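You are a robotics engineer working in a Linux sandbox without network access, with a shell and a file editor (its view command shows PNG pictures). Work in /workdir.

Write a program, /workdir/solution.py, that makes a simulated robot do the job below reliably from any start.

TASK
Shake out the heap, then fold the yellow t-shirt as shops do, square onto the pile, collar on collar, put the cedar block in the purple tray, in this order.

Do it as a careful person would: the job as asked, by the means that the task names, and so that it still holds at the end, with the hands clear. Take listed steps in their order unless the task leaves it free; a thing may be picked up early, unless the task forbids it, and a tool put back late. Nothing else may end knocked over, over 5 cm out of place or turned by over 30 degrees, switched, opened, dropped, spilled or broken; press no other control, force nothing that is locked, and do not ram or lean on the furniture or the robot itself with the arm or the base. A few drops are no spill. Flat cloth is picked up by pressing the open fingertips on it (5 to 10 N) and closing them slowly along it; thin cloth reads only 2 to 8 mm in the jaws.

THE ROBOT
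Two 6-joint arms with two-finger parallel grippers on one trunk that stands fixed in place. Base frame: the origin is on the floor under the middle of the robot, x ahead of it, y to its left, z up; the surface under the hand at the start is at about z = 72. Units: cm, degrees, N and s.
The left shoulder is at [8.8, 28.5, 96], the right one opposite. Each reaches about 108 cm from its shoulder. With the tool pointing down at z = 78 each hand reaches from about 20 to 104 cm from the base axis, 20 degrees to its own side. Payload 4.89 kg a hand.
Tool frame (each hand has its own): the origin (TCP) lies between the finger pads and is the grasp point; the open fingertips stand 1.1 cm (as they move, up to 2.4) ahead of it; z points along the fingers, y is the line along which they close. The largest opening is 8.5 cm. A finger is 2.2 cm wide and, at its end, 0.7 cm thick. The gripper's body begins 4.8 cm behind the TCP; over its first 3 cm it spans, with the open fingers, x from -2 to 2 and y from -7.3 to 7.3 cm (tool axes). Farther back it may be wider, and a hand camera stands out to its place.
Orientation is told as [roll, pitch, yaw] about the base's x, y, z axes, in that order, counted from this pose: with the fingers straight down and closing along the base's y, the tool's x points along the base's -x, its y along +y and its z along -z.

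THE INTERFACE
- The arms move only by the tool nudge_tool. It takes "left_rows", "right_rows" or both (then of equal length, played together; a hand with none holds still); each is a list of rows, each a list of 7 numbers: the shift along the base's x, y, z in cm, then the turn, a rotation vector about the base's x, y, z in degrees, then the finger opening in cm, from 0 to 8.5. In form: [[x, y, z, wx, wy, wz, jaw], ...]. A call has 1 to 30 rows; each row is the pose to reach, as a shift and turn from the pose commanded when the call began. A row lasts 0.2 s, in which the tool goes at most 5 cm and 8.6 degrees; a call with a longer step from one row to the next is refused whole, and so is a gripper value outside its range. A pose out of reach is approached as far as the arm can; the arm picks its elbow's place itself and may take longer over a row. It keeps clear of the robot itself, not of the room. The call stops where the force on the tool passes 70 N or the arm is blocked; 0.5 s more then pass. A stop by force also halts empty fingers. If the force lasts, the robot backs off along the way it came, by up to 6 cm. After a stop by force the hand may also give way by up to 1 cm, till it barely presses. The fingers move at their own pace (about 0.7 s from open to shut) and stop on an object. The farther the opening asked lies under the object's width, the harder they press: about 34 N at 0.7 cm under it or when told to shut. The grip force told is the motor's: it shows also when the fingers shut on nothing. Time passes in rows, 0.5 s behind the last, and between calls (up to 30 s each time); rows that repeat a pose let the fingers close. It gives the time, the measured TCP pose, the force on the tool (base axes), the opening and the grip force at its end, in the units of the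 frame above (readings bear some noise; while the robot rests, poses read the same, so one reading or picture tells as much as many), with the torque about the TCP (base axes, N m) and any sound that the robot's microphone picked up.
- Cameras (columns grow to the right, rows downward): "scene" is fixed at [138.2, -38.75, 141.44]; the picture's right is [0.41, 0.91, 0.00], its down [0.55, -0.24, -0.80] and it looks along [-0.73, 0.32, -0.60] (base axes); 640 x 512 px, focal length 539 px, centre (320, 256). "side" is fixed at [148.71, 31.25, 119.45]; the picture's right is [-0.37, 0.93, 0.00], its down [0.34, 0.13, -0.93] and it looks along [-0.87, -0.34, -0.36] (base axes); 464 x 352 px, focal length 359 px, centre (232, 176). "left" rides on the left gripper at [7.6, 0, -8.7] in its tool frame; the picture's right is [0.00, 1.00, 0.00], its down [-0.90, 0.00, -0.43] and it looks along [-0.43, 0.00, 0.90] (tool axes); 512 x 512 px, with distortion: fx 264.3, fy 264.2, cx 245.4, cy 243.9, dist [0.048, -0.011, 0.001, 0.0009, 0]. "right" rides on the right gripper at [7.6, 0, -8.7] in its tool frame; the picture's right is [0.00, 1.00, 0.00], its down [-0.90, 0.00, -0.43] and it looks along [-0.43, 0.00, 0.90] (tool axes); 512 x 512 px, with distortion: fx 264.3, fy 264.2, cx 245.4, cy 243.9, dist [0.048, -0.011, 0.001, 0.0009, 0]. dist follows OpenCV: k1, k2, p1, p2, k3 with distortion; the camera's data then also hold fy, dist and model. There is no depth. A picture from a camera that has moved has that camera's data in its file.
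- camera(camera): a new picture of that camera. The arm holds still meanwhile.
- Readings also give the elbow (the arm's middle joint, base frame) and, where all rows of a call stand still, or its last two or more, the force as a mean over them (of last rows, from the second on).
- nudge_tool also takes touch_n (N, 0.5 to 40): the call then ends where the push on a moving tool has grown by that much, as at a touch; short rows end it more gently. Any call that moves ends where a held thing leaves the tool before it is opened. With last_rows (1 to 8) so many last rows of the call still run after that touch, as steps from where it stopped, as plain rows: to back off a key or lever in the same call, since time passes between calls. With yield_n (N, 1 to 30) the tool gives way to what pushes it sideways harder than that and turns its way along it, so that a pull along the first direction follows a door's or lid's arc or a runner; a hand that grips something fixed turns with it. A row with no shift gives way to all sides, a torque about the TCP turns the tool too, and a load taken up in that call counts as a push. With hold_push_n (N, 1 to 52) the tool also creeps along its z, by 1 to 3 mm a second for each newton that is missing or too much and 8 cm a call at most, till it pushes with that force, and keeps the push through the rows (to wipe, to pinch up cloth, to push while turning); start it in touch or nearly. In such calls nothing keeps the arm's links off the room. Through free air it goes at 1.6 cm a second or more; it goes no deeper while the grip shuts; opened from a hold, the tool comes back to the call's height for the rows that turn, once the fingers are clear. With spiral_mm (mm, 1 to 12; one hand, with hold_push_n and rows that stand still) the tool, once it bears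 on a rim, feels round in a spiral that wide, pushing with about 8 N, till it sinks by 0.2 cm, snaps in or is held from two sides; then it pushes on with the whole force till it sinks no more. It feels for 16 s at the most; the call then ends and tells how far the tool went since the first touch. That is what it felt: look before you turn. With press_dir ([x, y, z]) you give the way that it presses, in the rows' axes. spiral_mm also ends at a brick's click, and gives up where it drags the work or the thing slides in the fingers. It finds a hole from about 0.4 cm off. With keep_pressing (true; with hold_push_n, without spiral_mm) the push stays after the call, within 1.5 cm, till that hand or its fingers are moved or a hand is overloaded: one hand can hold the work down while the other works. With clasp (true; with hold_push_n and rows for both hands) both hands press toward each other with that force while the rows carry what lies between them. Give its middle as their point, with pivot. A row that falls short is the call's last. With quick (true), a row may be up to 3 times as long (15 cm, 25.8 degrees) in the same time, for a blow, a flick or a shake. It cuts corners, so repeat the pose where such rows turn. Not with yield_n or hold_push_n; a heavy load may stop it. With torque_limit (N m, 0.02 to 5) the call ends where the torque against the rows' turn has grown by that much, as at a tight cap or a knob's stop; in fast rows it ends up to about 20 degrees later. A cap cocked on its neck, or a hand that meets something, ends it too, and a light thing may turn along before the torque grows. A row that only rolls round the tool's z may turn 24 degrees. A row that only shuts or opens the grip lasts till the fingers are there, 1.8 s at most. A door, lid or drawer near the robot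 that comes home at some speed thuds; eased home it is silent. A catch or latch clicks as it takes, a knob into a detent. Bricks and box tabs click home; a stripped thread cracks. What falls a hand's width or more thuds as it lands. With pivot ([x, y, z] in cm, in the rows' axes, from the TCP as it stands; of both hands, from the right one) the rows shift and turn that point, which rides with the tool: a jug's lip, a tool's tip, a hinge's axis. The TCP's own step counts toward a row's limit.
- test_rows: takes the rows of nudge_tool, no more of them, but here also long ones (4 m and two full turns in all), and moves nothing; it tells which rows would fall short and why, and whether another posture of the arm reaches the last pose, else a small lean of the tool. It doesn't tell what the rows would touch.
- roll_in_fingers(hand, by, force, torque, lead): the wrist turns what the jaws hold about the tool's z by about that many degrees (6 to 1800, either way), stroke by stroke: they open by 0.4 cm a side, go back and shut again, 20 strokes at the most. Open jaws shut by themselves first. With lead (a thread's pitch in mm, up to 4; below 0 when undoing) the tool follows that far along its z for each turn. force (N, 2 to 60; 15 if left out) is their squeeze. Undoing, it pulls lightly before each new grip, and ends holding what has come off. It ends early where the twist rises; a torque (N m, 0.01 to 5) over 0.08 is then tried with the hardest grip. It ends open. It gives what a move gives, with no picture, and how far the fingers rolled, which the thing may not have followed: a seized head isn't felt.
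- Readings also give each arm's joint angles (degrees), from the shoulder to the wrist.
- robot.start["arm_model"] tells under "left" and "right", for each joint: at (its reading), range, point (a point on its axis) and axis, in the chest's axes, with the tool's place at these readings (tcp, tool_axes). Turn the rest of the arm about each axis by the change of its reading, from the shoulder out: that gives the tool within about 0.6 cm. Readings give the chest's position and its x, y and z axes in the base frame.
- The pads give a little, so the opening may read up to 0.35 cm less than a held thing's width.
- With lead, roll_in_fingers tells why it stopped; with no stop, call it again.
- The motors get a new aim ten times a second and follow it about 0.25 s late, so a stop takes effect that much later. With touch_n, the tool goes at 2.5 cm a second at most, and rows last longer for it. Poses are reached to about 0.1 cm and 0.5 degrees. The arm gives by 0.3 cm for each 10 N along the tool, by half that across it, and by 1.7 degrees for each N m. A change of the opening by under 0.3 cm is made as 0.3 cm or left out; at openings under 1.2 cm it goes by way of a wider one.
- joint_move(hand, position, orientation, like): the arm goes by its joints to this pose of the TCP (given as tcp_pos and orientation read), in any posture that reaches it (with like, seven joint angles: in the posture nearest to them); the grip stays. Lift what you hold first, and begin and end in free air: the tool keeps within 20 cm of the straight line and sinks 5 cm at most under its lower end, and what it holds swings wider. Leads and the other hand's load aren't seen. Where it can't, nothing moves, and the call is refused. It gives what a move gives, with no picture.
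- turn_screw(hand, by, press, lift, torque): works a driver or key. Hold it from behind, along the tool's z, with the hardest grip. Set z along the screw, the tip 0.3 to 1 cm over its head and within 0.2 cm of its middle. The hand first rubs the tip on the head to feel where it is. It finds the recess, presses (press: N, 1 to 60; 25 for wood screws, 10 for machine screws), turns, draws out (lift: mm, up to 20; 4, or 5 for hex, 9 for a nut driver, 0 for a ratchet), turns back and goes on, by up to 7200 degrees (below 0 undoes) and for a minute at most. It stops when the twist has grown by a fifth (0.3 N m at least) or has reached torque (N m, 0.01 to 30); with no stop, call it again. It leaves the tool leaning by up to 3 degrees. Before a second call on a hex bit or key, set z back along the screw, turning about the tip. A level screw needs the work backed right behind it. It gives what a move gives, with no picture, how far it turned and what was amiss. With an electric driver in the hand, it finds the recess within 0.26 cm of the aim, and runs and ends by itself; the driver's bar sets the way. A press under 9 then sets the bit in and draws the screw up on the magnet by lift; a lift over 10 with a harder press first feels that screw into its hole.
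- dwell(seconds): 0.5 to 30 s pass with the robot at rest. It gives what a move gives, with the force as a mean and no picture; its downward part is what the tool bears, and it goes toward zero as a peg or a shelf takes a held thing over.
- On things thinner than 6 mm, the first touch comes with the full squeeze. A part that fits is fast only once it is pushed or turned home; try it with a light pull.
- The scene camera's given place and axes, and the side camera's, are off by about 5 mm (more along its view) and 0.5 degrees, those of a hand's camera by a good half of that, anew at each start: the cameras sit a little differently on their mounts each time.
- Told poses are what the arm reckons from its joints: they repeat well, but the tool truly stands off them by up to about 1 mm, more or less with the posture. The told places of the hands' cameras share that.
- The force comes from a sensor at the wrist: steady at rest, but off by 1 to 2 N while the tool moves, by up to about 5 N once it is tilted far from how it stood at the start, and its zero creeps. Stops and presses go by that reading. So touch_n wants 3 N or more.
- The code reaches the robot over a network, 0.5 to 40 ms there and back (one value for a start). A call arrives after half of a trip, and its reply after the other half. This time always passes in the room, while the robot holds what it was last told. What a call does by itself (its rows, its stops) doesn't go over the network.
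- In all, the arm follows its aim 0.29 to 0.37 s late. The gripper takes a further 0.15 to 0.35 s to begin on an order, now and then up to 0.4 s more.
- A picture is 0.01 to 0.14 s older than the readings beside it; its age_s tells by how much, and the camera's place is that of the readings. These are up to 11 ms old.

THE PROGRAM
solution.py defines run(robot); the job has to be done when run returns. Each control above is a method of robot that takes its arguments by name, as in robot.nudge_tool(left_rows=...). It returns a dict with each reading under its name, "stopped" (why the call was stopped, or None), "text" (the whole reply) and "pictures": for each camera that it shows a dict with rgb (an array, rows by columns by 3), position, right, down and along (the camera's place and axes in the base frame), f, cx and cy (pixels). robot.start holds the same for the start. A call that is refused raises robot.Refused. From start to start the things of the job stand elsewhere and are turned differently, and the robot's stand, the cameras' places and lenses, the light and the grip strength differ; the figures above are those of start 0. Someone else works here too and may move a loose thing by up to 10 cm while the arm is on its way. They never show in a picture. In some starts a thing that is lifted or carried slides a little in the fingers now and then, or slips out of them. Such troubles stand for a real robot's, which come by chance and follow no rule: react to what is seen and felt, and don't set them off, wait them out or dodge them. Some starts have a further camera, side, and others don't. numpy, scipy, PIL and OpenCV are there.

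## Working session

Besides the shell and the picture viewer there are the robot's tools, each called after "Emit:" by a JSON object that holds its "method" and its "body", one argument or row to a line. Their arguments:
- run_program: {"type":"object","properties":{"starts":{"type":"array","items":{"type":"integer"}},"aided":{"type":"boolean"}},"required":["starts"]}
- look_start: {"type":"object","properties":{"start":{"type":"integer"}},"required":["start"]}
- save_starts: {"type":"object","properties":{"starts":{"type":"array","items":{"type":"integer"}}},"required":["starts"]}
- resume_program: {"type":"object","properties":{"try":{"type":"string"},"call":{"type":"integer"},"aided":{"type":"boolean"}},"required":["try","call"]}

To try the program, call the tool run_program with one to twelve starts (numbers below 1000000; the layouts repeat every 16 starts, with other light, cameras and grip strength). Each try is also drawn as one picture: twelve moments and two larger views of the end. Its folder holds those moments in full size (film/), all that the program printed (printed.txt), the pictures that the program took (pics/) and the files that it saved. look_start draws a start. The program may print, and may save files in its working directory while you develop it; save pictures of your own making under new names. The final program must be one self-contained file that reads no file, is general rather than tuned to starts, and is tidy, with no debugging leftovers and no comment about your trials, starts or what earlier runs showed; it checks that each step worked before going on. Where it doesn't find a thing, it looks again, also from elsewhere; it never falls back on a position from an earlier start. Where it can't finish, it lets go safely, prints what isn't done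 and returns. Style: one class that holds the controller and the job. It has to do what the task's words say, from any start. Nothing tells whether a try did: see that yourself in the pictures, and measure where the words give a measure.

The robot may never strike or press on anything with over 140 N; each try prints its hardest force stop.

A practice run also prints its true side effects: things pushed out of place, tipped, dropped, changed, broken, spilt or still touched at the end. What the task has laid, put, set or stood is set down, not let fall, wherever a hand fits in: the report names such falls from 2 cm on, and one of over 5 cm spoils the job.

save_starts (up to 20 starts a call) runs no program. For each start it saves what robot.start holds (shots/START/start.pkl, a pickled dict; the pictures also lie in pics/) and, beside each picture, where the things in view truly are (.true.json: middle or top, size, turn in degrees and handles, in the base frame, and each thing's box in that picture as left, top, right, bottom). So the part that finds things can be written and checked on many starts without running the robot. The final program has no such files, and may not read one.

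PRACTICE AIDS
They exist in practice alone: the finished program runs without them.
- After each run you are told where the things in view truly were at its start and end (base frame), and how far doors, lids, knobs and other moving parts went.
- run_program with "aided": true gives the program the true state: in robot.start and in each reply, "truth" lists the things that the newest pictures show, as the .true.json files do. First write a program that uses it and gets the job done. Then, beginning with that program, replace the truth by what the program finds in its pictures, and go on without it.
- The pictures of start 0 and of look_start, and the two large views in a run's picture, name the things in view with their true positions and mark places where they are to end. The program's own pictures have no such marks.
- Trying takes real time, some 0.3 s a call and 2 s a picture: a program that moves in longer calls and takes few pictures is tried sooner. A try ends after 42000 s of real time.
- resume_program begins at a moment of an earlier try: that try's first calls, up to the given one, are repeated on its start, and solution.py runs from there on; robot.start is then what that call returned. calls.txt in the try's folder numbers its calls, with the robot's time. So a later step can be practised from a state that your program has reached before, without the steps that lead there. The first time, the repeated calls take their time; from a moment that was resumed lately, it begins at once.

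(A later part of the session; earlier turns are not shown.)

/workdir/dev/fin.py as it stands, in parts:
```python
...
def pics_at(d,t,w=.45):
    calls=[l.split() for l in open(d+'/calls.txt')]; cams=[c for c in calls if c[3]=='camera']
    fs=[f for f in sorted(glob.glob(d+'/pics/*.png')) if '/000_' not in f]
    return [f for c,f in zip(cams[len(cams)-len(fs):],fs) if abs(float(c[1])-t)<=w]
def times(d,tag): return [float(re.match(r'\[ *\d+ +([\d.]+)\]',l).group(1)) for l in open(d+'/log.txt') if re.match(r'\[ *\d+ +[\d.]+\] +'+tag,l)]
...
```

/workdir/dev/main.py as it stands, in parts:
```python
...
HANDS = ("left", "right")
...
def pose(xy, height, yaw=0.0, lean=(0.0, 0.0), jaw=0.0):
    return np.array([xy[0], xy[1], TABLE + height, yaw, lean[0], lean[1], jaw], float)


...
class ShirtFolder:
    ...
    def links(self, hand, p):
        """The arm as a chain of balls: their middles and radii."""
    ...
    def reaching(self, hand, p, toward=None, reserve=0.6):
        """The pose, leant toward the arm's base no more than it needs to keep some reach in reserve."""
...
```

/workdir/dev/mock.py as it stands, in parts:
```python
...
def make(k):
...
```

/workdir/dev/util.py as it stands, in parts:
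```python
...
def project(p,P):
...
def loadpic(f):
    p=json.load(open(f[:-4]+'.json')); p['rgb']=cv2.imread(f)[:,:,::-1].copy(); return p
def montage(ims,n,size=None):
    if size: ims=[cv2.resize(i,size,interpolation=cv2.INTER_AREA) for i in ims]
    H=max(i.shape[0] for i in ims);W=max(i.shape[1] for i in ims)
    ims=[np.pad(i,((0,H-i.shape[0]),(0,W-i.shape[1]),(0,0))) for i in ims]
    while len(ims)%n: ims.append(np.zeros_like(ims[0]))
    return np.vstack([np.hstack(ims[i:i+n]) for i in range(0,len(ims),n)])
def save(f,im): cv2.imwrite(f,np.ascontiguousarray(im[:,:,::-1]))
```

View /workdir/dev/o.png

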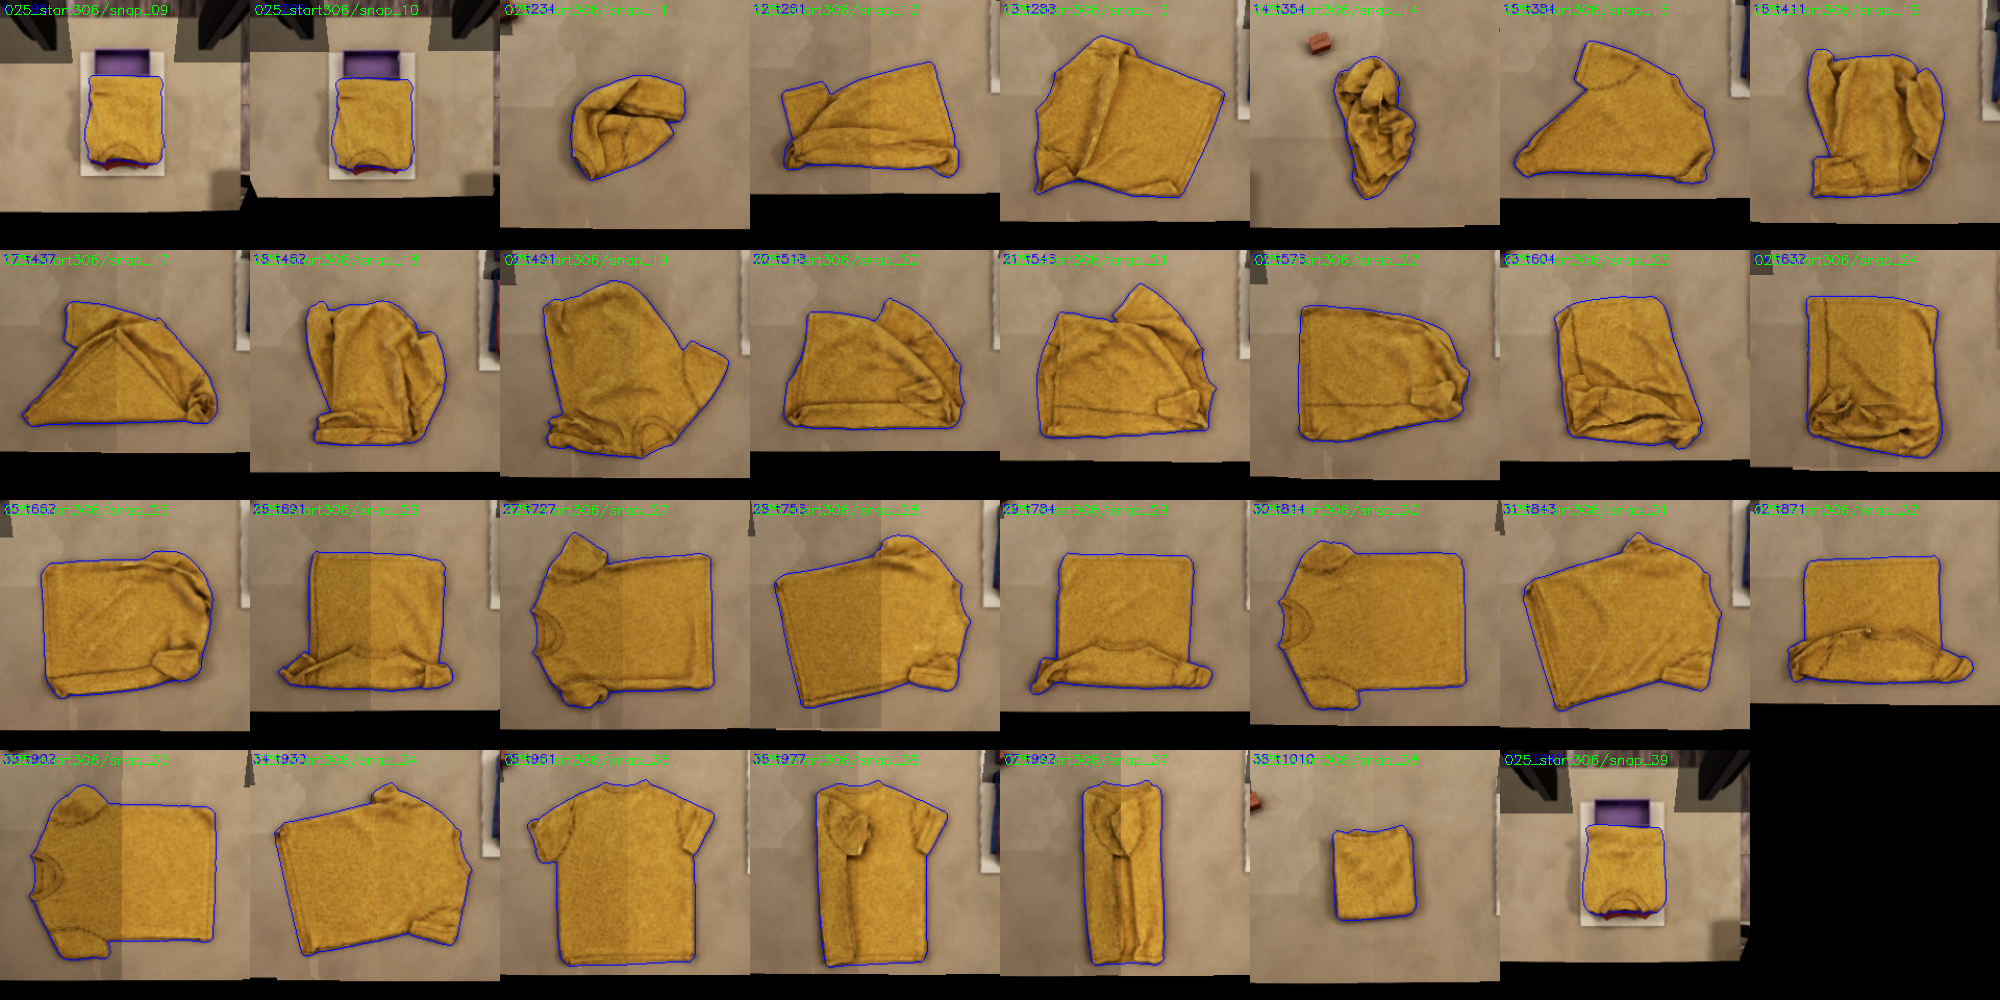

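```bash
cd /workdir/dev; cat > t34.py <<'E'
from mock import *
N='upper fore w1 w2 hand palm lens fing'.split()
def which(self,poses):
    (p, r), (q, s) = (self.links(hand, poses[hand]) for hand in HANDS)
    D=np.linalg.norm(p[:, None] - q[None], axis=2) - r[:, None] - s[None]; i,j=np.unravel_index(D.argmin(),D.shape)
    return round(D.min(),1),N[i//12],i%12,p[i],N[j//12],j%12,q[j]
r,b=make(210)
def g(l,rr): print(*which(b,{'left':np.array(l+[0.]),'right':np.array(rr+[0.])}))
g([78.2,17.3,119,35,-8.3,3.1],[42.3,17.1,119,-41.6,-1.5,-2.1])
g([78.5,17.3,119,35,-8.3,3.1],[42.,17.1,119,-41.6,-1.5,-2.1])
g([77.7,20.5,119,35,-8.3,3.1],[42.8,20.3,119,-41.6,-1.5,-2.1])
g([77.3,22.8,118,35,-4.3,1.5],[42.9,22.8,118,-41.6,-4.5,-7.1])
for h in (14.7,15,15.5,16.5):
  for y,z in ((17.2,47),(22.8,46),(25.6,45.4),(28.4,44.8),(26.3,40.5)):
    l,rr=[b.reaching(k,pose((60+s*h,y),z,yaw),reserve=.6+z/12) for k,s,yaw in(('left',1,-136),('right',-1,-48))]
    print(h,y,l[4:6],rr[4:6],end=' '); g(list(l[:6]),list(rr[:6]))
E
python t34.py; awk '$2>303 && $2<352' ../runs/025_start306/calls.txt | cut -c1-260; grep -h -E "lifted|taut" ../runs/025_start3{04,09,10,11,13,16,29}/log.txt | awk '$3+0>62 && $3+0<75' | cut -c1-200
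```

```text
   start        t  2.1 gap  33.5 spare  25.2 twist   22 
-1.2 upper 11 [ 27.8  25.  131.1] lens 0 [ 36.3  21.7 131.5]
-1.8 upper 11 [ 28.2  24.9 130.8] lens 0 [ 36.   21.7 131.5]
-0.2 upper 11 [ 26.7  26.1 132.3] lens 5 [ 36.8  24.9 132.4]
-2.4 upper 11 [ 28.2  26.5 131.6] lens 9 [ 36.1  26.1 132.2]
14.7 17.2 [-4.5  1.6] [-0.9 -1.3] 3.8 upper 11 [ 26.1  24.9 132.1] lens 4 [ 40.   22.5 132.3]
14.7 22.8 [-0.5  0.1] [-4.1 -6.8] 1.4 upper 11 [ 27.5  26.4 131.9] lens 11 [ 39.2  26.7 132.7]
14.7 25.6 [0. 0.] [-5.6 -9.6] 1.3 upper 11 [ 27.3  27.3 132.4] lens 11 [ 38.8  28.8 132.1]
14.7 28.4 [0. 0.] [ -7.  -12.5] 1.6 upper 11 [ 26.9  28.1 133. ] lens 11 [ 38.4  30.8 131.5]
14.7 26.3 [0. 0.] [-2.9 -5.1] 4.0 upper 11 [ 26.   27.5 133.3] w1 11 [ 36.8  17.  138.1]
15 17.2 [-5.   1.8] [-0.9 -1.3] 3.5 upper 11 [ 26.1  24.9 132.1] lens 4 [ 39.7  22.5 132.3]
15 22.8 [-1.   0.3] [-3.8 -6.4] 1.1 upper 11 [ 27.5  26.4 131.9] lens 11 [ 38.9  26.8 132.7]
15 25.6 [0. 0.] [-5.3 -9.2] 0.7 upper 11 [ 27.7  27.2 132.2] lens 11 [ 38.6  28.9 132.1]
15 28.4 [0. 0.] [ -6.7 -12.1] 1.0 upper 11 [ 27.3  28.1 132.8] lens 11 [ 38.2  31.  131.5]
15 26.3 [0. 0.] [-2.6 -4.6] 3.7 upper 11 [ 26.3  27.5 133.1] w1 11 [ 36.6  17.1 138.2]
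15.5 17.2 [-5.5  2. ] [-0.6 -0.9] 2.8 upper 11 [ 26.4  24.9 131.9] lens 3 [ 39.3  22.6 132.1]
15.5 22.8 [-2.   0.6] [-3.8 -6.4] 0.7 upper 11 [ 27.5  26.4 132. ] lens 11 [ 38.4  26.8 132.7]
15.5 25.6 [0. 0.] [-5.  -8.8] -0.3 upper 11 [ 28.3  27.2 131.8] lens 11 [ 38.1  29.  132.1]
15.5 28.4 [0. 0.] [ -6.4 -11.7] 0.0 upper 11 [ 27.9  28.1 132.4] lens 11 [ 37.8  31.1 131.5]
15.5 26.3 [0. 0.] [-2.3 -4.2] 3.2 upper 11 [ 26.8  27.5 132.8] w1 11 [ 36.3  17.3 138.3]
16.5 17.2 [-7.   2.5] [0. 0.] 1.7 upper 11 [ 26.6  25.  131.8] lens 2 [ 38.4  22.8 131.9]
16.5 22.8 [-3.6  1. ] [-3.2 -5.5] -0.3 upper 11 [ 27.7  26.5 131.9] lens 10 [ 37.6  27.1 132.5]
16.5 25.6 [-1.6  0.4] [-4.6 -8.4] -1.4 upper 11 [ 28.5  27.3 131.7] lens 11 [ 37.2  29.1 132.1]
16.5 28.4 [0. 0.] [ -6.  -11.3] -2.0 upper 11 [ 29.1  28.1 131.6] lens 11 [ 36.9  31.2 131.5]
16.5 26.3 [0. 0.] [-2.  -3.7] 1.3 upper 11 [ 28.   27.5 132.1] lens 11 [ 37.9  31.  127.1]
152 305.9 s nudge_tool
153 309.4 s nudge_tool
154 309.4 s camera
155 310.3 s nudge_tool
156 316.9 s nudge_tool
157 319.6 s nudge_tool
158 326.2 s nudge_tool
159 332.9 s nudge_tool
160 339.5 s nudge_tool
161 340.9 s nudge_tool
162 342.9 s nudge_tool
163 346.6 s nudge_tool
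164 348.8 s nudge_tool
165 348.8 s camera
166 348.8 s camera
167 350.2 s nudge_tool
168 350.2 s camera
169 350.2 s camera
[  686  67.1]   lifted | [ 72.5 17.2 119. 39.2 -1.5 0.6] F [0.0, 0.2, -0.6] T [-2.0, 3.0] w 0.32 j 49 49 | [ 47.4 17.2 118.9 -41.6 -2.1 -3.2] F [0.0, -0.2, -0.5] T [1.0, -3.0] w 0.28 j 86 -86
[  708  69.1]   taut | [ 75.1 17.2 119. 39.2 -4.6 1.7] F [-2.8, -0.2, -0.3] T [3.0, 21.0] w 0.32 j 48 48 | [ 45. 17.2 118.9 -42. -2.2 -3.1] F [2.4, 0.2, -0.2] T [-5.0, -20.0] w 0.28 j 88 -88
[  681  67.7]   lifted | [ 47.6 -9.8 119.1 38.6 -0.1 -0.2] F [0.0, 0.4, -0.4] T [-4.0, -3.0] w 0.29 j 78 78 | [ 72.4 -9.7 119. 139.4 -5.4 -2.6] F [-0.6, 0.7, -0.5] T [-9.0, -6.0] w 0.43 j -124 124
[  703  69.7]   taut | [ 45.7 -9.7 119. 38.6 -0.2 -0.2] F [2.0, 0.1, -0.7] T [-1.0, -13.0] w 0.32 j 79 79 | [ 74.3 -9.7 119. 139.3 -7.7 -3.8] F [-2.9, 0.3, -1.5] T [-3.0, -2.0] w 0.43 j -125 125
[  710  68.2]   lifted | [ 47.5 -15. 118.9 43.6 -0.1 0.6] F [0.2, 0.3, -0.4] T [-4.0, 1.0] w 0.29 j 86 86 | [ 72.4 -14.9 119. 138.5 -2.3 -1. ] F [0.0, -0.3, -0.6] T [3.0, 3.0] w 0.32 j -127 127
[  733  70.2]   taut | [ 45.6 -14.9 118.9 43.5 -0.3 0.6] F [2.6, 0.6, 0.0] T [-8.0, -10.0] w 0.29 j 88 87 | [ 74.4 -14.9 119. 138.7 -4.8 -2.1] F [-2.8, -0.2, -0.5] T [2.0, 5.0] w 0.32 j -128 128
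[  691  70.2]   lifted | [ 72.9 17.2 119. -135.5 -2.  0.6] F [-0.1, -0.7, 0.3] T [10.0, -1.0] w 0.24 j -126 -126 | [ 47.1 17.3 119. -46.9 -1.7 -2.6] F [0.0, -0.5, -0.8] T [8.0, -1.0] w 0.44 j 91 -91
[  711  72.2]   taut | [ 75. 17.2 119. -135.3 -4.4 1.9] F [-3.2, -0.4, 0.0] T [5.0, 10.0] w 0.24 j -126 -126 | [ 44.9 17.1 119. -46.8 -1.9 -2.7] F [2.8, -0.2, 0.1] T [1.0, -14.0] w 0.48 j 92 -92
[  679  71.8]   lifted | [ 72.6 17.2 119. 39.3 -1.3 0.6] F [-0.1, -0.4, 0.0] T [7.0, 0.0] w 0.29 j 49 48 | [ 47.4 17.2 119. -40.5 -1.9 -3.2] F [0.6, -0.2, -0.7] T [3.0, 6.0] w 0.4 j 85 -85
[  697  73.8]   taut | [ 74.8 17.2 118.9 38.9 -3.8 1.5] F [-2.9, -0.6, -0.2] T [9.0, 10.0] w 0.29 j 48 48 | [ 45.3 17.2 119. -40.5 -2.2 -3.1] F [3.1, -0.5, -0.7] T [9.0, -5.0] w 0.4 j 86 -86
[  673  70.6]   lifted | [ 47.1 -15.2 118.9 46.6 -0.6 0.4] F [-0.4, 0.2, -0.1] T [-4.0, -5.0] w 0.32 j 90 90 | [ 72.9 -15.2 119. 134.6 -3. -1.3] F [-0.8, 0.6, 0.8] T [-9.0, -8.0] w 0.32 j -124 124
[  694  72.8]   taut | [ 44.5 -15.2 119. 46.5 -0.7 0.5] F [2.5, 0.0, 0.0] T [-1.0, -13.0] w 0.32 j 91 91 | [ 75.5 -15.2 119.1 134.6 -5.9 -2.4] F [-3.2, 0.3, 0.3] T [-5.0, 7.0] w 0.32 j -124 124
[  652  64.3]   lifted | [ 73. 17.2 119. -135.5 -2.  0.6] F [0.4, -0.8, 0.0] T [9.0, 8.0] w 0.33 j -126 -126 | [ 46.9 17.1 119. -44.1 -1.8 -2.4] F [-0.4, -1.5, 0.1] T [21.0, -10.0] w 0.4 j 88 -88
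[  671  66.2]   taut | [ 75.2 17.2 119. -135.5 -4.6 1.7] F [-1.8, -0.2, -0.2] T [5.0, 14.0] w 0.33 j -127 -127 | [ 44.8 17.2 119. -43.9 -1.8 -2.6] F [1.8, -0.5, -0.5] T [4.0, -13.0] w 0.4 j 90 -90
```

```bash
cd /workdir; python - <<'E'
import sys; sys.path.insert(0,'dev')
from fin import *
ims=[]
for s,c in ((304,(67.2,-40.5)),(306,(77.2,-40.5)),(316,(77.2,-40.5)),(310,(77.2,-40.5))):
    d=f'runs/025_start{s}'
    for tag,j in (('over',0),('laid',0),('on pile',1)):
        p=loadpic(pics_at(d,times(d,tag)[-1])[j]); u=project(p,[*c,79 if tag!='over' else 88]); h=p['f']*19/np.linalg.norm(np.array(p['position'])-[*c,79])
        k=320/h; M=np.array([[k,0,320-k*u[0]],[0,k,240-k*u[1]]]); ims.append(cv2.warpAffine(p['rgb'],M,(640,480),flags=cv2.INTER_CUBIC))
save('dev/o.png',montage(ims,3))
E
```

```text
(no output)
```

View /workdir/dev/o.png

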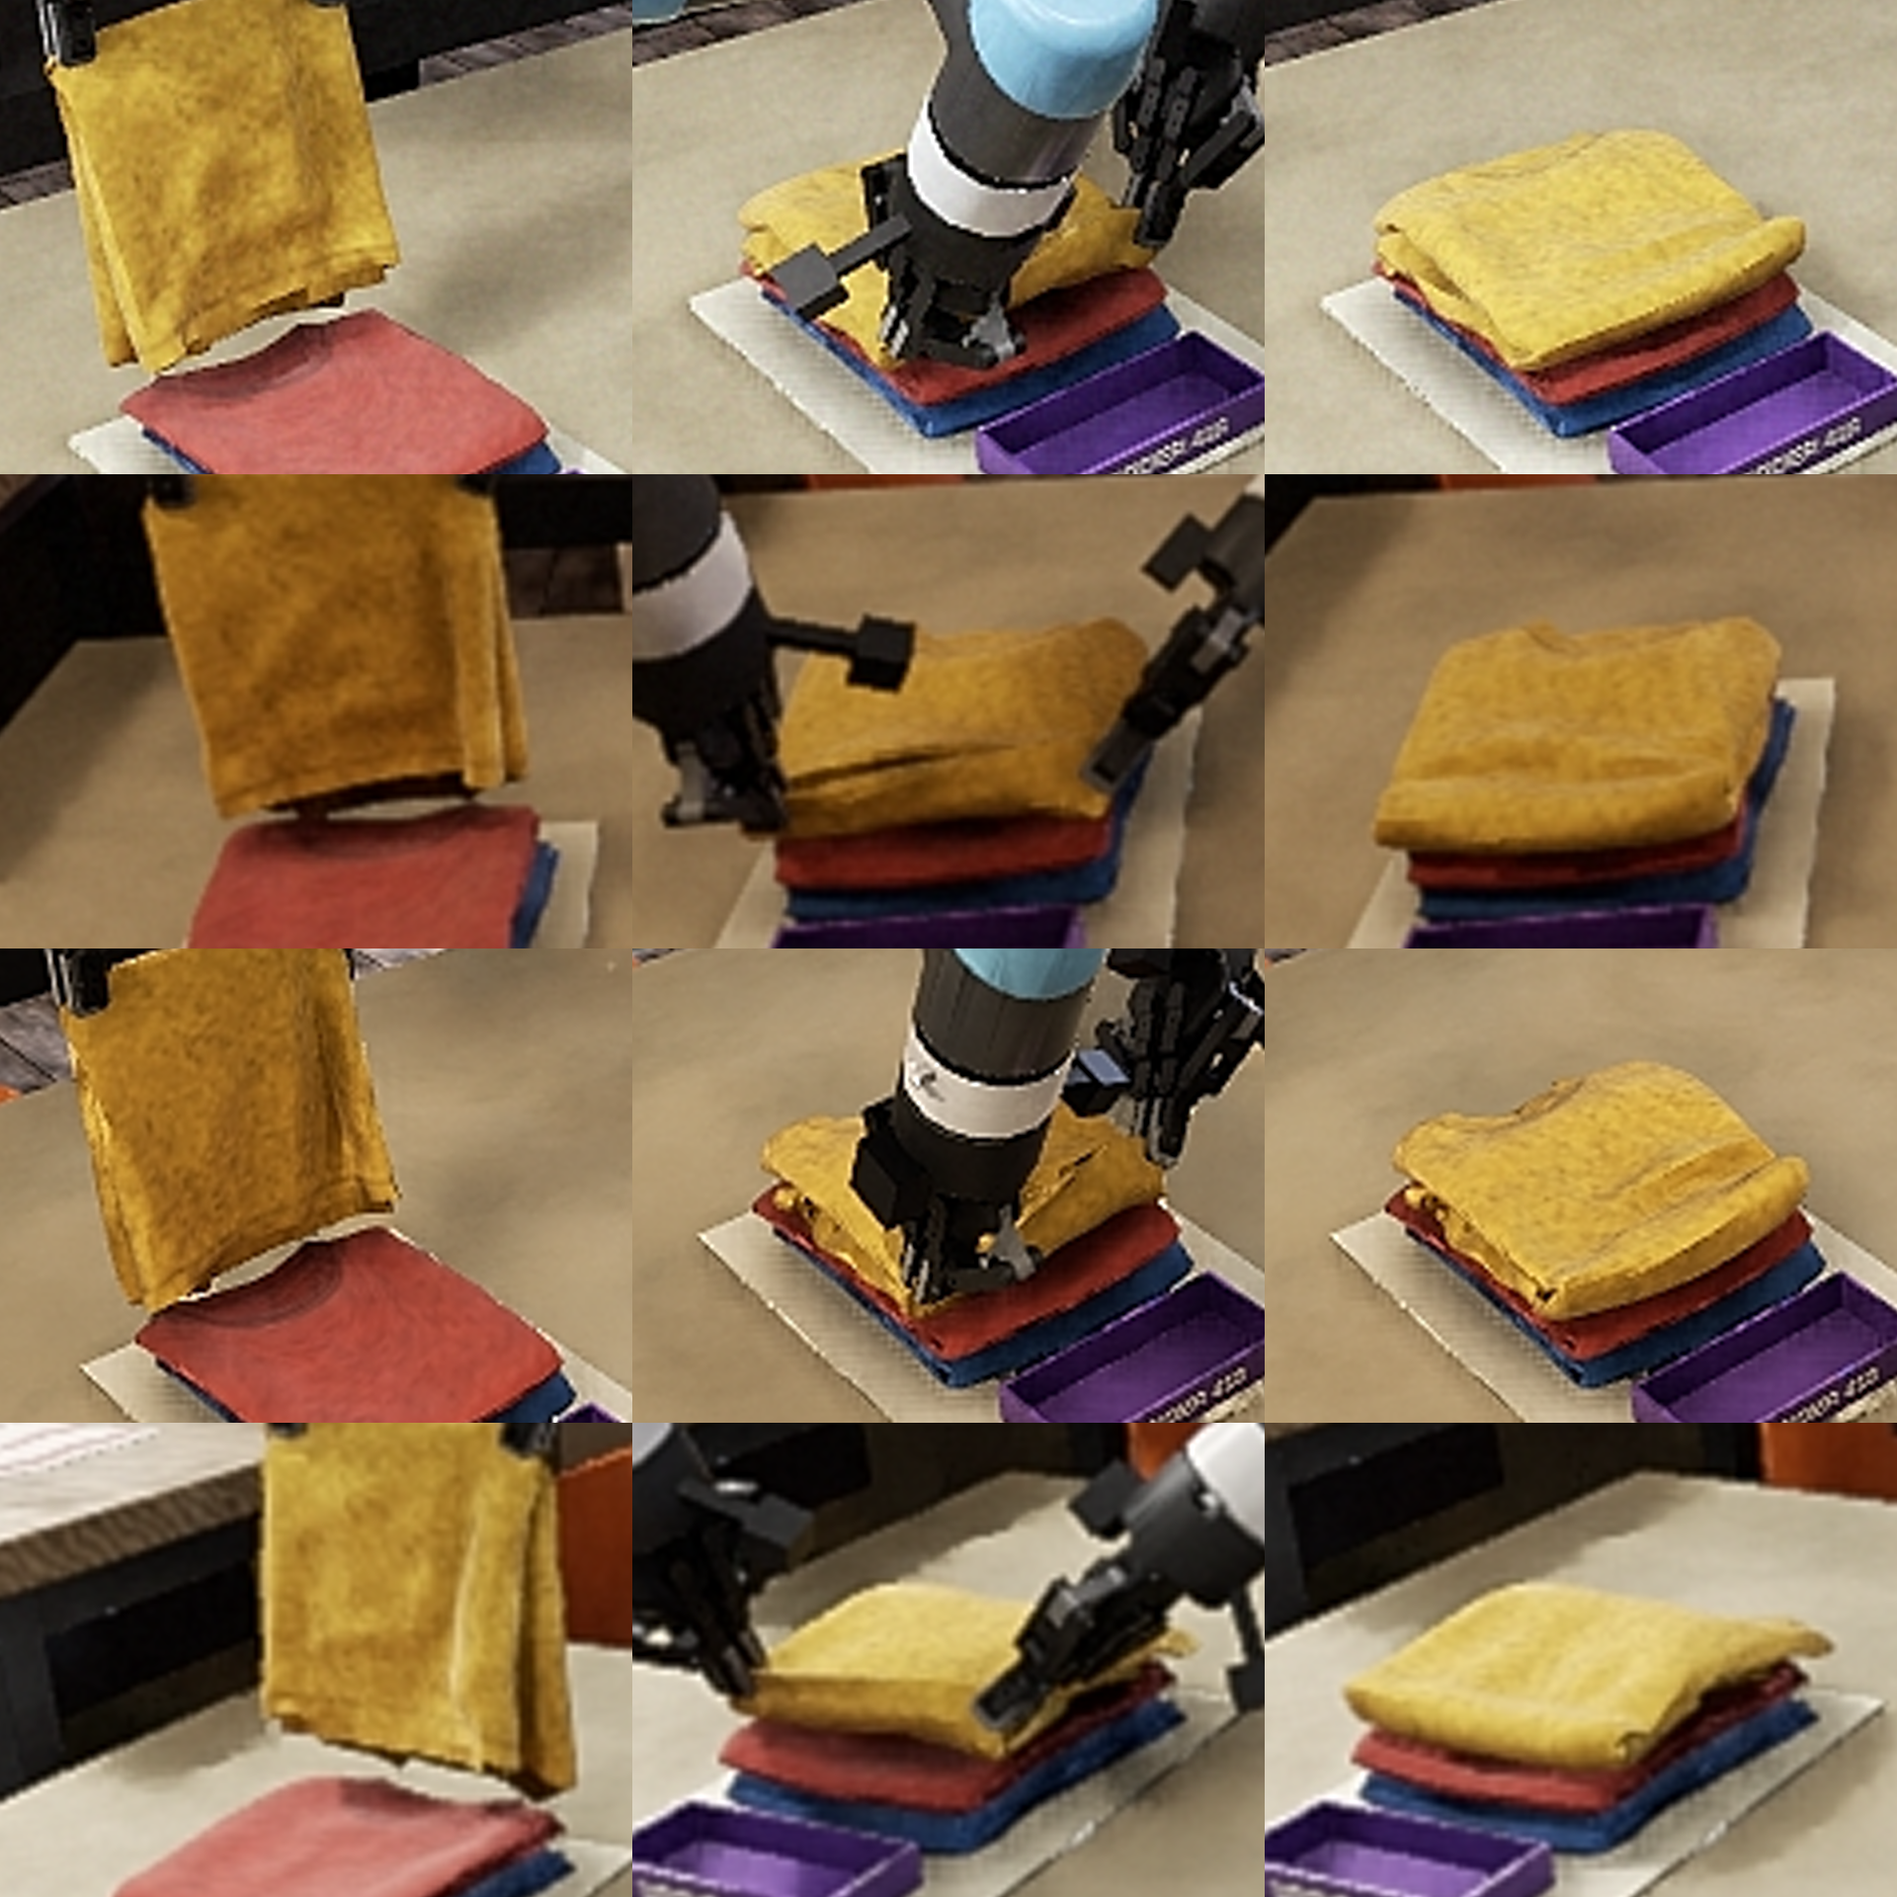

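```bash
cd /workdir && wc -l dev/main.py && sed -n 1,420p dev/main.py
```

```text
1198 dev/main.py
"""Shakes out a t-shirt, folds it as shops do, lays it on the pile and puts the block in the tray."""
import itertools

import cv2
import numpy as np
from scipy import ndimage, optimize
from scipy.spatial.transform import Rotation

HANDS = ("left", "right")
SIDE = {"left": 1.0, "right": -1.0}
OTHER = {"left": "right", "right": "left"}
BASE = {hand: np.array([6.0, 42.0 * SIDE[hand], 96.0]) for hand in HANDS}
TABLE = 72.0
AHEAD = np.array([1.0, 0.0])
UP = np.array([0.0, 0.0, 1.0])
TOOL_DOWN = np.diag([-1.0, 1.0, -1.0])

# A pose is a vector: the point between the fingertips, the yaw, the wrist's lean (x, y) and the opening.
TIP, XY, YAW, LEAN, JAW = slice(0, 3), slice(0, 2), 3, slice(4, 6), 6

# Pictures are redrawn on a level map of the room.
CELL = 0.25
CORNER = np.array([10.0, -95.0])
GRID = CORNER + CELL * np.stack(np.meshgrid(np.arange(500), np.arange(780), indexing="ij"), -1)

# Half of the flat shirt's outline, as (along from the hem, across from the middle).
SHIRT = np.array([(0, 0), (0, 15.5), (25, 16), (25.2, 18), (29, 19.8), (34, 18.8), (37, 15), (38, 13),
                  (41.6, 6.5), (42.8, 5.2), (41.8, 2.5), (41.6, 0)])
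FLAT = np.vstack([SHIRT, SHIRT[-2:0:-1] * (1, -1)])
LENGTH = SHIRT[:, 0].max()
HEM = 2 * SHIRT[1, 1]
PILE = 4.7
TRAY = (14.6, 7.2)
APPROACH = 12.0
ROUNDS = 13


def unit(v):
    v = np.asarray(v, float)
    return v / (np.linalg.norm(v, axis=-1, keepdims=True) + 1e-9)


def across(v):
    """The level vector turned a quarter to the left."""
    return np.array([-v[1], v[0]])


def heading(v):
    return float(np.degrees(np.arctan2(v[1], v[0])))


def direction(angle):
    return np.array([np.cos(np.radians(angle)), np.sin(np.radians(angle))])


def nearest(angle, to, period=360.0):
    """The angle, shifted by whole periods as near as can be to another."""
    return to + (angle - to + period / 2) % period - period / 2


def pose(xy, height, yaw=0.0, lean=(0.0, 0.0), jaw=0.0):
    return np.array([xy[0], xy[1], TABLE + height, yaw, lean[0], lean[1], jaw], float)


def shifted(p, xy=(0.0, 0.0), up=0.0, jaw=None):
    p = p + [xy[0], xy[1], up, 0, 0, 0, 0]
    if jaw is not None:
        p[JAW] = jaw
    return p


def rotation(p):
    return Rotation.from_rotvec([-p[5], p[4], 0.0], degrees=True) * Rotation.from_rotvec(UP * p[YAW], degrees=True)


def backward(p):
    """The unit vector from the fingertips to the wrist."""
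    tilt = np.radians(np.hypot(p[4], p[5]))
    return np.append(unit(p[LEAN]) * np.sin(tilt), np.cos(tilt))


def tcp(p):
    finger = np.sqrt(5.7 ** 2 - (max(p[JAW], 1.0) / 2 - 0.5) ** 2) - 3.2
    return p[TIP] + backward(p) * finger


def cells(points):
    """Map coordinates of level points, for sampling."""
    return np.moveaxis((np.asarray(points) - CORNER) / CELL, -1, 0)


def sample(image, points):
    return ndimage.map_coordinates(image, cells(points), order=1, mode="nearest")


def resampled(ring, step):
    """Evenly spaced points round a closed outline."""
    ring = np.vstack([ring, ring[:1]])
    run = np.append(0.0, np.cumsum(np.linalg.norm(np.diff(ring, axis=0), axis=1)))
    stops = np.linspace(0.0, run[-1], max(int(run[-1] / step), 8), endpoint=False)
    return np.stack([np.interp(stops, run, ring[:, k]) for k in (0, 1)], 1)


def outline(mask):
    """The outline of a region, counter-clockwise, a point every 0.4 cm."""
    rings = cv2.findContours(mask.astype(np.uint8), cv2.RETR_EXTERNAL, cv2.CHAIN_APPROX_NONE)[0]
    ring = CORNER + CELL * max(rings, key=len)[:, 0, ::-1]
    if cv2.contourArea(ring.astype(np.float32), oriented=True) < 0:
        ring = ring[::-1]
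    return resampled(ndimage.gaussian_filter1d(ring, 1.0, axis=0, mode="wrap"), 0.4)


def regions(mask, least, most=np.inf):
    """The connected regions with an area between two bounds (square cm), the largest first."""
    labels, _ = ndimage.label(mask)
    areas = np.bincount(labels.ravel())[1:] * CELL ** 2
    return [ndimage.binary_fill_holes(labels == k + 1) for k in np.argsort(-areas) if least <= areas[k] <= most]


def rectangle(mask):
    """A region's middle, its long axis, its length and its width."""
    box = cv2.boxPoints(cv2.minAreaRect(GRID[mask].astype(np.float32))).astype(float)
    short, long = sorted((box[1] - box[0], box[2] - box[1]), key=np.linalg.norm)
    return box.mean(0), unit(long), np.linalg.norm(long), np.linalg.norm(short)


def hull(mask):
    filled = np.zeros(mask.shape, np.uint8)
    cv2.fillConvexPoly(filled, cv2.convexHull(cv2.findNonZero(mask.astype(np.uint8))), 1)
    return filled > 0


def depth_in(mask):
    """How far each cell lies inside a region (cm)."""
    return cv2.distanceTransform(mask.astype(np.uint8), cv2.DIST_L2, cv2.DIST_MASK_PRECISE) * CELL


def placed(frame, points):
    """Points given as (along, across) in a frame (x, y, heading), on the table."""
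    along = direction(frame[2])
    return frame[:2] + np.asarray(points, float) @ np.array([along, across(along)])


def local(frame, points):
    along = direction(frame[2])
    return (points - frame[:2]) @ np.array([along, across(along)]).T


class Setback(Exception):
    """A step did not work."""


class ShirtFolder:
    """The controller of both arms, and the job."""

    def __init__(self, robot):
        self.robot = robot
        self.state = robot.start
        self.aim = {hand: self.measured(hand, pose(AHEAD, 0, jaw=min(self.width(hand), 8.5))) for hand in HANDS}
        self.table = (np.abs(GRID[..., 0] - 68) < 18) & (np.abs(GRID[..., 1]) < 25)
        self.room = self.pile = self.size = self.tray = self.block = self.shirt = None
        self.piled, self.results = False, 0

    # ---- the arms

    def width(self, hand):
        return self.state[hand + "_grip_width"]

    def force(self, hand):
        return np.array(self.state[hand + "_contact_force"], float)

    def measured(self, hand, like):
        """The hand's pose as it reads, with the opening of another pose and its yaw near that one's."""
        turn = Rotation.from_euler("xyz", self.state[hand + "_orientation"], degrees=True)
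        axis = turn.apply(UP)
        p = pose(AHEAD, 0, lean=unit(axis[:2]) * np.degrees(np.arccos(min(axis[2], 1.0))), jaw=like[JAW])
        p[YAW] = nearest((rotation(p).inv() * turn).as_rotvec(degrees=True)[2], like[YAW])
        p[TIP] += self.state[hand + "_tcp_pos"] - tcp(p)
        return p

    @staticmethod
    def joints(hand, p):
        """The arm's wrist, the knuckle before it, its plane's normal and its span from the base."""
        tool = -backward(p)
        wrist = tcp(p) - 24.2 * tool
        flat = (wrist - BASE[hand])[:2]
        angle = heading(flat) + SIDE[hand] * np.degrees(np.arcsin(min(1.0, 13.4 / np.linalg.norm(flat))))
        left = np.append(across(direction(angle)), 0.0)
        knuckle = wrist - 10.0 * unit(np.cross(tool, left))
        return wrist, knuckle, left, knuckle + 13.4 * SIDE[hand] * left - BASE[hand]

    def spare(self, hand, p):
        """How much reach the arm has left (cm)."""
        return 81.6 - np.linalg.norm(self.joints(hand, p)[3])

    def twist(self, hand, p):
        """The angle of the arm's last joint."""
        wrist, knuckle, left, _ = self.joints(hand, p)
        link, facing = unit(wrist - knuckle), rotation(p).apply([1.0, 0.0, 0.0])
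        angle = np.degrees(np.arctan2(np.cross(link, facing) @ backward(p), link @ facing))
        return nearest(angle, p[YAW] - heading(left) + 90)

    def links(self, hand, p):
        """The arm as a chain of balls: their middles and radii."""
        wrist, knuckle, left, span = self.joints(hand, p)
        base, inward, link = BASE[hand], -SIDE[hand] * left, unit(wrist - knuckle)
        length = np.linalg.norm(span)
        along = np.clip((length ** 2 + 42.5 ** 2 - 39.2 ** 2) / (2 * length), -42.5, 42.5)
        elbow = base + unit(span) * along + np.cross(unit(span), left) * np.sqrt(42.5 ** 2 - along ** 2)
        lens_side, closing, tool = (rotation(p).as_matrix() @ TOOL_DOWN).T
        palm = tcp(p) - 7.5 * tool
        spread = closing * (1.5 + 0.42 * p[JAW])
        lens = palm + 7.6 * lens_side - 2.5 * tool
        parts = [(base + 13.8 * inward, elbow + 13.8 * inward, 6.8), (elbow, base + span, 5.0),
                 (base + span, knuckle + inward, 5.0), (knuckle - link, wrist + link, 5.0),
                 (wrist - tool, palm - 3 * tool, 4.8), (palm - spread, palm + spread, 2.6),
                 (lens, lens - 2 * tool, 3.5), (palm, p[TIP] - 1.5 * tool, 1.5 + 0.4 * p[JAW])]
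        steps = np.linspace(0, 1, 12)[:, None]
        return np.vstack([a + steps * (b - a) for a, b, _ in parts]), np.repeat([r for *_, r in parts], len(steps))

    def gap(self, poses):
        """The least gap between the two arms (cm)."""
        (p, r), (q, s) = (self.links(hand, poses[hand]) for hand in HANDS)
        return float((np.linalg.norm(p[:, None] - q[None], axis=2) - r[:, None] - s[None]).min())

    def margin(self, ways):
        """How well the arms can follow their ways together; below 0 they can't."""
        worst = np.inf
        for left, right in zip(ways["left"], ways["right"]):
            poses = {"left": left, "right": right}
            worst = min(worst, self.gap(poses))
            for hand, p in poses.items():
                worst = min(worst, 20 * self.spare(hand, p), (168 - abs(self.twist(hand, p))) / 2)
        return worst

    def reaching(self, hand, p, toward=None, reserve=0.6):
        """The pose, leant toward the arm's base no more than it needs to keep some reach in reserve."""
        if self.spare(hand, p) >= reserve:
            return p
        toward = unit(BASE[hand][:2] - p[XY]) if toward is None else toward
        leant = p.copy()
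        leant[LEAN] = 68.0 * toward
        low, high = 0.0, 1.0
        for _ in range(7):
            share = (low + high) / 2
            low, high = (low, share) if self.spare(hand, p + share * (leant - p)) >= reserve else (share, high)
        return p + high * (leant - p)

    def play(self, paths, **options):
        """Plays one pose a row, and tells whether the hands got to the end."""
        count = max(len(path) for path in paths.values())
        for first in range(0, count, 30):
            rows, ends = {}, {}
            for hand, path in paths.items():
                part = (path + [path[-1]] * (count - len(path)))[first:first + 30]
                origin, undo = tcp(self.aim[hand]), rotation(self.aim[hand]).inv()
                rows[hand + "_rows"] = [np.r_[tcp(p) - origin, (rotation(p) * undo).as_rotvec(degrees=True),
                                              np.clip(p[JAW], 0.0, 8.5)].tolist() for p in part]
                ends[hand] = part[-1]
            self.state = self.robot.nudge_tool(**rows, **options)
            self.odd()  # dev
            found = {hand: self.measured(hand, end) for hand, end in ends.items()}
            arrived = not self.state["stopped"] and all(
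                np.linalg.norm(found[hand][TIP] - end[TIP]) < 1.8 and np.abs(found[hand] - end)[3:6].max() < 7
                for hand, end in ends.items())
            self.aim.update(ends if arrived else found)
            if not arrived:
                return False
        return True

    def rows(self, ways, step=4.8, turn=8.3):
        """Cuts the hands' ways (poses or lists of poses, passed together) into rows."""
        ways = {hand: way if isinstance(way, list) else [way] for hand, way in ways.items()}
        paths = {hand: [self.aim[hand]] for hand in ways}
        for k in range(max(len(way) for way in ways.values())):
            legs = {hand: (paths[hand][-1], way[min(k, len(way) - 1)]) for hand, way in ways.items()}
            for count in itertools.count(1):
                if all(self.short(a, b, count, step, turn) for a, b in legs.values()):
                    break
            for hand, (a, b) in legs.items():
                paths[hand] += list(np.linspace(a, b, count + 1)[1:])
        return {hand: path[1:] for hand, path in paths.items()}

    @staticmethod
    def short(a, b, count, step, turn):
        """Whether so many rows from one pose to another each keep within a shift and a turn."""
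        if np.linalg.norm((b - a)[TIP]) > count * step:
            return False
        poses = np.linspace(a, b, count + 1)
        return all(np.linalg.norm(tcp(q) - tcp(p)) <= step
                   and np.degrees((rotation(q) * rotation(p).inv()).magnitude()) <= turn
                   for p, q in zip(poses, poses[1:]))

    def move(self, ways, step=4.8, turn=8.3):
        """Takes the hands along their ways, leaning them where their reach needs it."""
        paths = {hand: [p if self.spare(hand, p) > 0.2 else self.reaching(hand, p) for p in path]
                 for hand, path in self.rows(ways, step, turn).items()}
        for _ in range(4):
            if self.play(self.rows(paths, 4.95, 8.55)):
                return
            if self.state["stopped"]:
                break
            apart = sum(np.linalg.norm(np.array(path)[:, TIP] - self.aim[hand][TIP], axis=1)
                        for hand, path in paths.items())
            paths = {hand: path[min(np.argmin(apart) + 2, len(path) - 1):] for hand, path in paths.items()}
        raise Setback("an arm was held up: %s" % (self.state["stopped"] or "out of reach"))

    @staticmethod
    def rest(hand):
        return pose((42.0, 42.0 * SIDE[hand]), 30.0, jaw=4.0)

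    def travel(self, goals, height=16.0):
        """Takes the hands to their goals over the things on the table and clear of each other."""
        goals = {**self.aim, **goals}

        def raised(poses):
            return {hand: self.reaching(hand, shifted(p, up=max(0.0, TABLE + height - p[2])))
                    for hand, p in poses.items()}

        start, end = raised(self.aim), raised(goals)
        rest = {hand: self.rest(hand) for hand in HANDS}
        detours = [[]] + [[{**start, hand: end[hand]}] for hand in HANDS]
        detours += [[{**start, hand: rest[hand]}, {**end, hand: rest[hand]}] for hand in HANDS]
        detours += [[{**start, first: rest[first]}, rest, {**rest, last: end[last]}]
                    for first in HANDS for last in HANDS]
        choices = []
        for detour in detours:
            stops = [start, *detour, end]
            ways = {hand: [self.reaching(hand, p) for a, b in zip(stops, stops[1:])
                           for p in np.linspace(a[hand], b[hand], 6)[1:]] for hand in HANDS}
            choices.append((min(self.gap(dict(zip(HANDS, pair))) for pair in zip(*ways.values())), stops))
            if choices[-1][0] >= min(1.0, self.gap(start) - 0.1, self.gap(end) - 0.1):
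                break
        stops = [self.aim, *max(choices, key=lambda choice: choice[0])[1], goals]
        stops = [b for a, b in zip(stops, stops[1:]) if any(np.abs(a[h] - b[h]).max() > 0.05 for h in HANDS)]
        if stops:
            self.move({hand: [stop[hand] for stop in stops] for hand in HANDS})

    # ---- the eyes

    @staticmethod
    def redrawn(picture, height):
        """A picture's colours on the map at some height, and how much each cell's view is worth."""
        rays = np.dstack([GRID, np.full(GRID.shape[:2], TABLE + height)]) - picture["position"]
        axes = np.array([picture["right"], picture["down"], picture["along"]])
        x, y, depth = np.moveaxis((rays @ axes.T).astype(np.float32), -1, 0)
        x, y = (np.clip(c / np.maximum(depth, 1e-3), -1.5, 1.5) for c in (x, y))
        k1, k2, p1, p2, k3 = picture.get("dist", np.zeros(5))
        r2 = x * x + y * y
        gain = 1 + r2 * (k1 + r2 * (k2 + r2 * k3))
        u = (x * gain + 2 * p1 * x * y + p2 * (r2 + 2 * x * x)) * picture["f"] + picture["cx"]
        v = (y * gain + p1 * (r2 + 2 * y * y) + 2 * p2 * x * y) * picture.get("fy", picture["f"]) + picture["cy"]
        past_fingers = (y < 0.1) | ((np.abs(x) < 0.26) & (y < 0.5))
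        seen = (depth > 1) & (u > 1) & (u < picture["rgb"].shape[1] - 2) & (v > 1) & past_fingers
        rgb = cv2.remap(picture["rgb"], u.astype(np.float32), v.astype(np.float32), cv2.INTER_LINEAR)
        return rgb.astype(np.float32) + 4, seen * (2500 / (np.maximum(depth, 1) ** 2 * (1 + r2))) ** 3

    def tints(self, pictures, height):
        """Redness, blueness and lightness against the table's, as logarithms, from several pictures."""
        total, weights = 0.0, 1e-9
        for picture in pictures:
            rgb, weight = self.redrawn(picture, height)
            tones = rgb[self.table & (weight > 0)][::7]
            if len(tones):
                hues = np.log(tones[:, ::2] / tones[:, 1:2])
                odd = np.abs(hues - np.median(hues, axis=0)).max(1)
                tones = tones[odd <= odd.min() + 0.15]
                total = total + rgb / np.median(tones, axis=0) * weight[..., None]
                weights = weights + weight
        if np.ndim(weights) == 0:
            raise Setback("the table is not in view")
        rgb = np.log(cv2.GaussianBlur((total + 1e-9) / weights[..., None], (0, 0), 0.7))
        return rgb[..., 0] - rgb[..., 1], rgb[..., 2] - rgb[..., 1], np.where(weights > 1e-8, rgb[..., 1], np.nan)

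    def coloured(self, pictures, height):
        """Where the table shows yellow, red or purple, and where it is seen at all."""
        red, blue, light = self.tints(pictures, height)
        inside = depth_in(self.table) > 2.0
        masks = {"yellow": (blue < -0.33) & (red < 0.2 - 0.35 * blue) & (depth_in(~self.table) < 4.0),
                 "red": (red > 0.2) & (red > 0.15 - 0.45 * blue) & (blue < 0.3) & inside,
                 "purple": (blue > 0.35) & (red > 0.0) & inside}
        return {"seen": ~np.isnan(light), **{name: ndimage.binary_opening(mask) for name, mask in masks.items()}}

    def pictures(self, hands=HANDS):
        return [self.robot.camera(camera=hand)["pictures"][hand] for hand in hands]

    def viewpoint(self, hand, spot, distance):
        """A pose from which the hand's camera looks down on a spot, as steeply as the arm can."""
        home = unit(BASE[hand][:2] - spot)
        for lean in range(0, 50, 5):
            p = pose(spot - 0.04 * distance * AHEAD + home * (distance - 10) * np.sin(np.radians(lean)),
                     (distance - 10) * np.cos(np.radians(lean)), lean=home * lean, jaw=8.5)
            if self.spare(hand, p) > 0.6:
                break
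        return p

    def look(self, spot, distance=52.0):
        """Pictures of a spot from both hands, side by side over it."""
        spot = np.clip(spot, (45.0, -25.0), (78.0, 25.0))
        self.travel({hand: self.viewpoint(hand, spot + (0.0, 14.0 * SIDE[hand]), distance) for hand in HANDS})
        return self.pictures()

    def look_closely(self, hand, spot, distance):
        """A picture of a spot from one hand, with the other at rest."""
        self.travel({hand: self.viewpoint(hand, spot, distance), OTHER[hand]: self.rest(OTHER[hand])})
        return self.pictures([hand])

    def survey(self):
        """Finds the table and the things on it, from further places if the first don't show them."""
        pictures = []
        for x, y, lean in ((48, 26, 0), (48, 26, -30), (42, 42, 10), (58, 42, -15)):
            self.travel({hand: pose((x, y * SIDE[hand]), 54.0, lean=(lean, 0), jaw=8.5) for hand in HANDS})
            pictures += self.pictures()
            if len(pictures) >= 4 and (self.pile is not None or self.find_table(pictures)) and self.chart(pictures):
                return
        raise Setback("the shirt or the pile is not to be seen")

    def find_table(self, pictures):
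        """Takes the table's top as the rectangle round the largest plain area."""
        red, blue, light = self.tints(pictures, 0.0)
```

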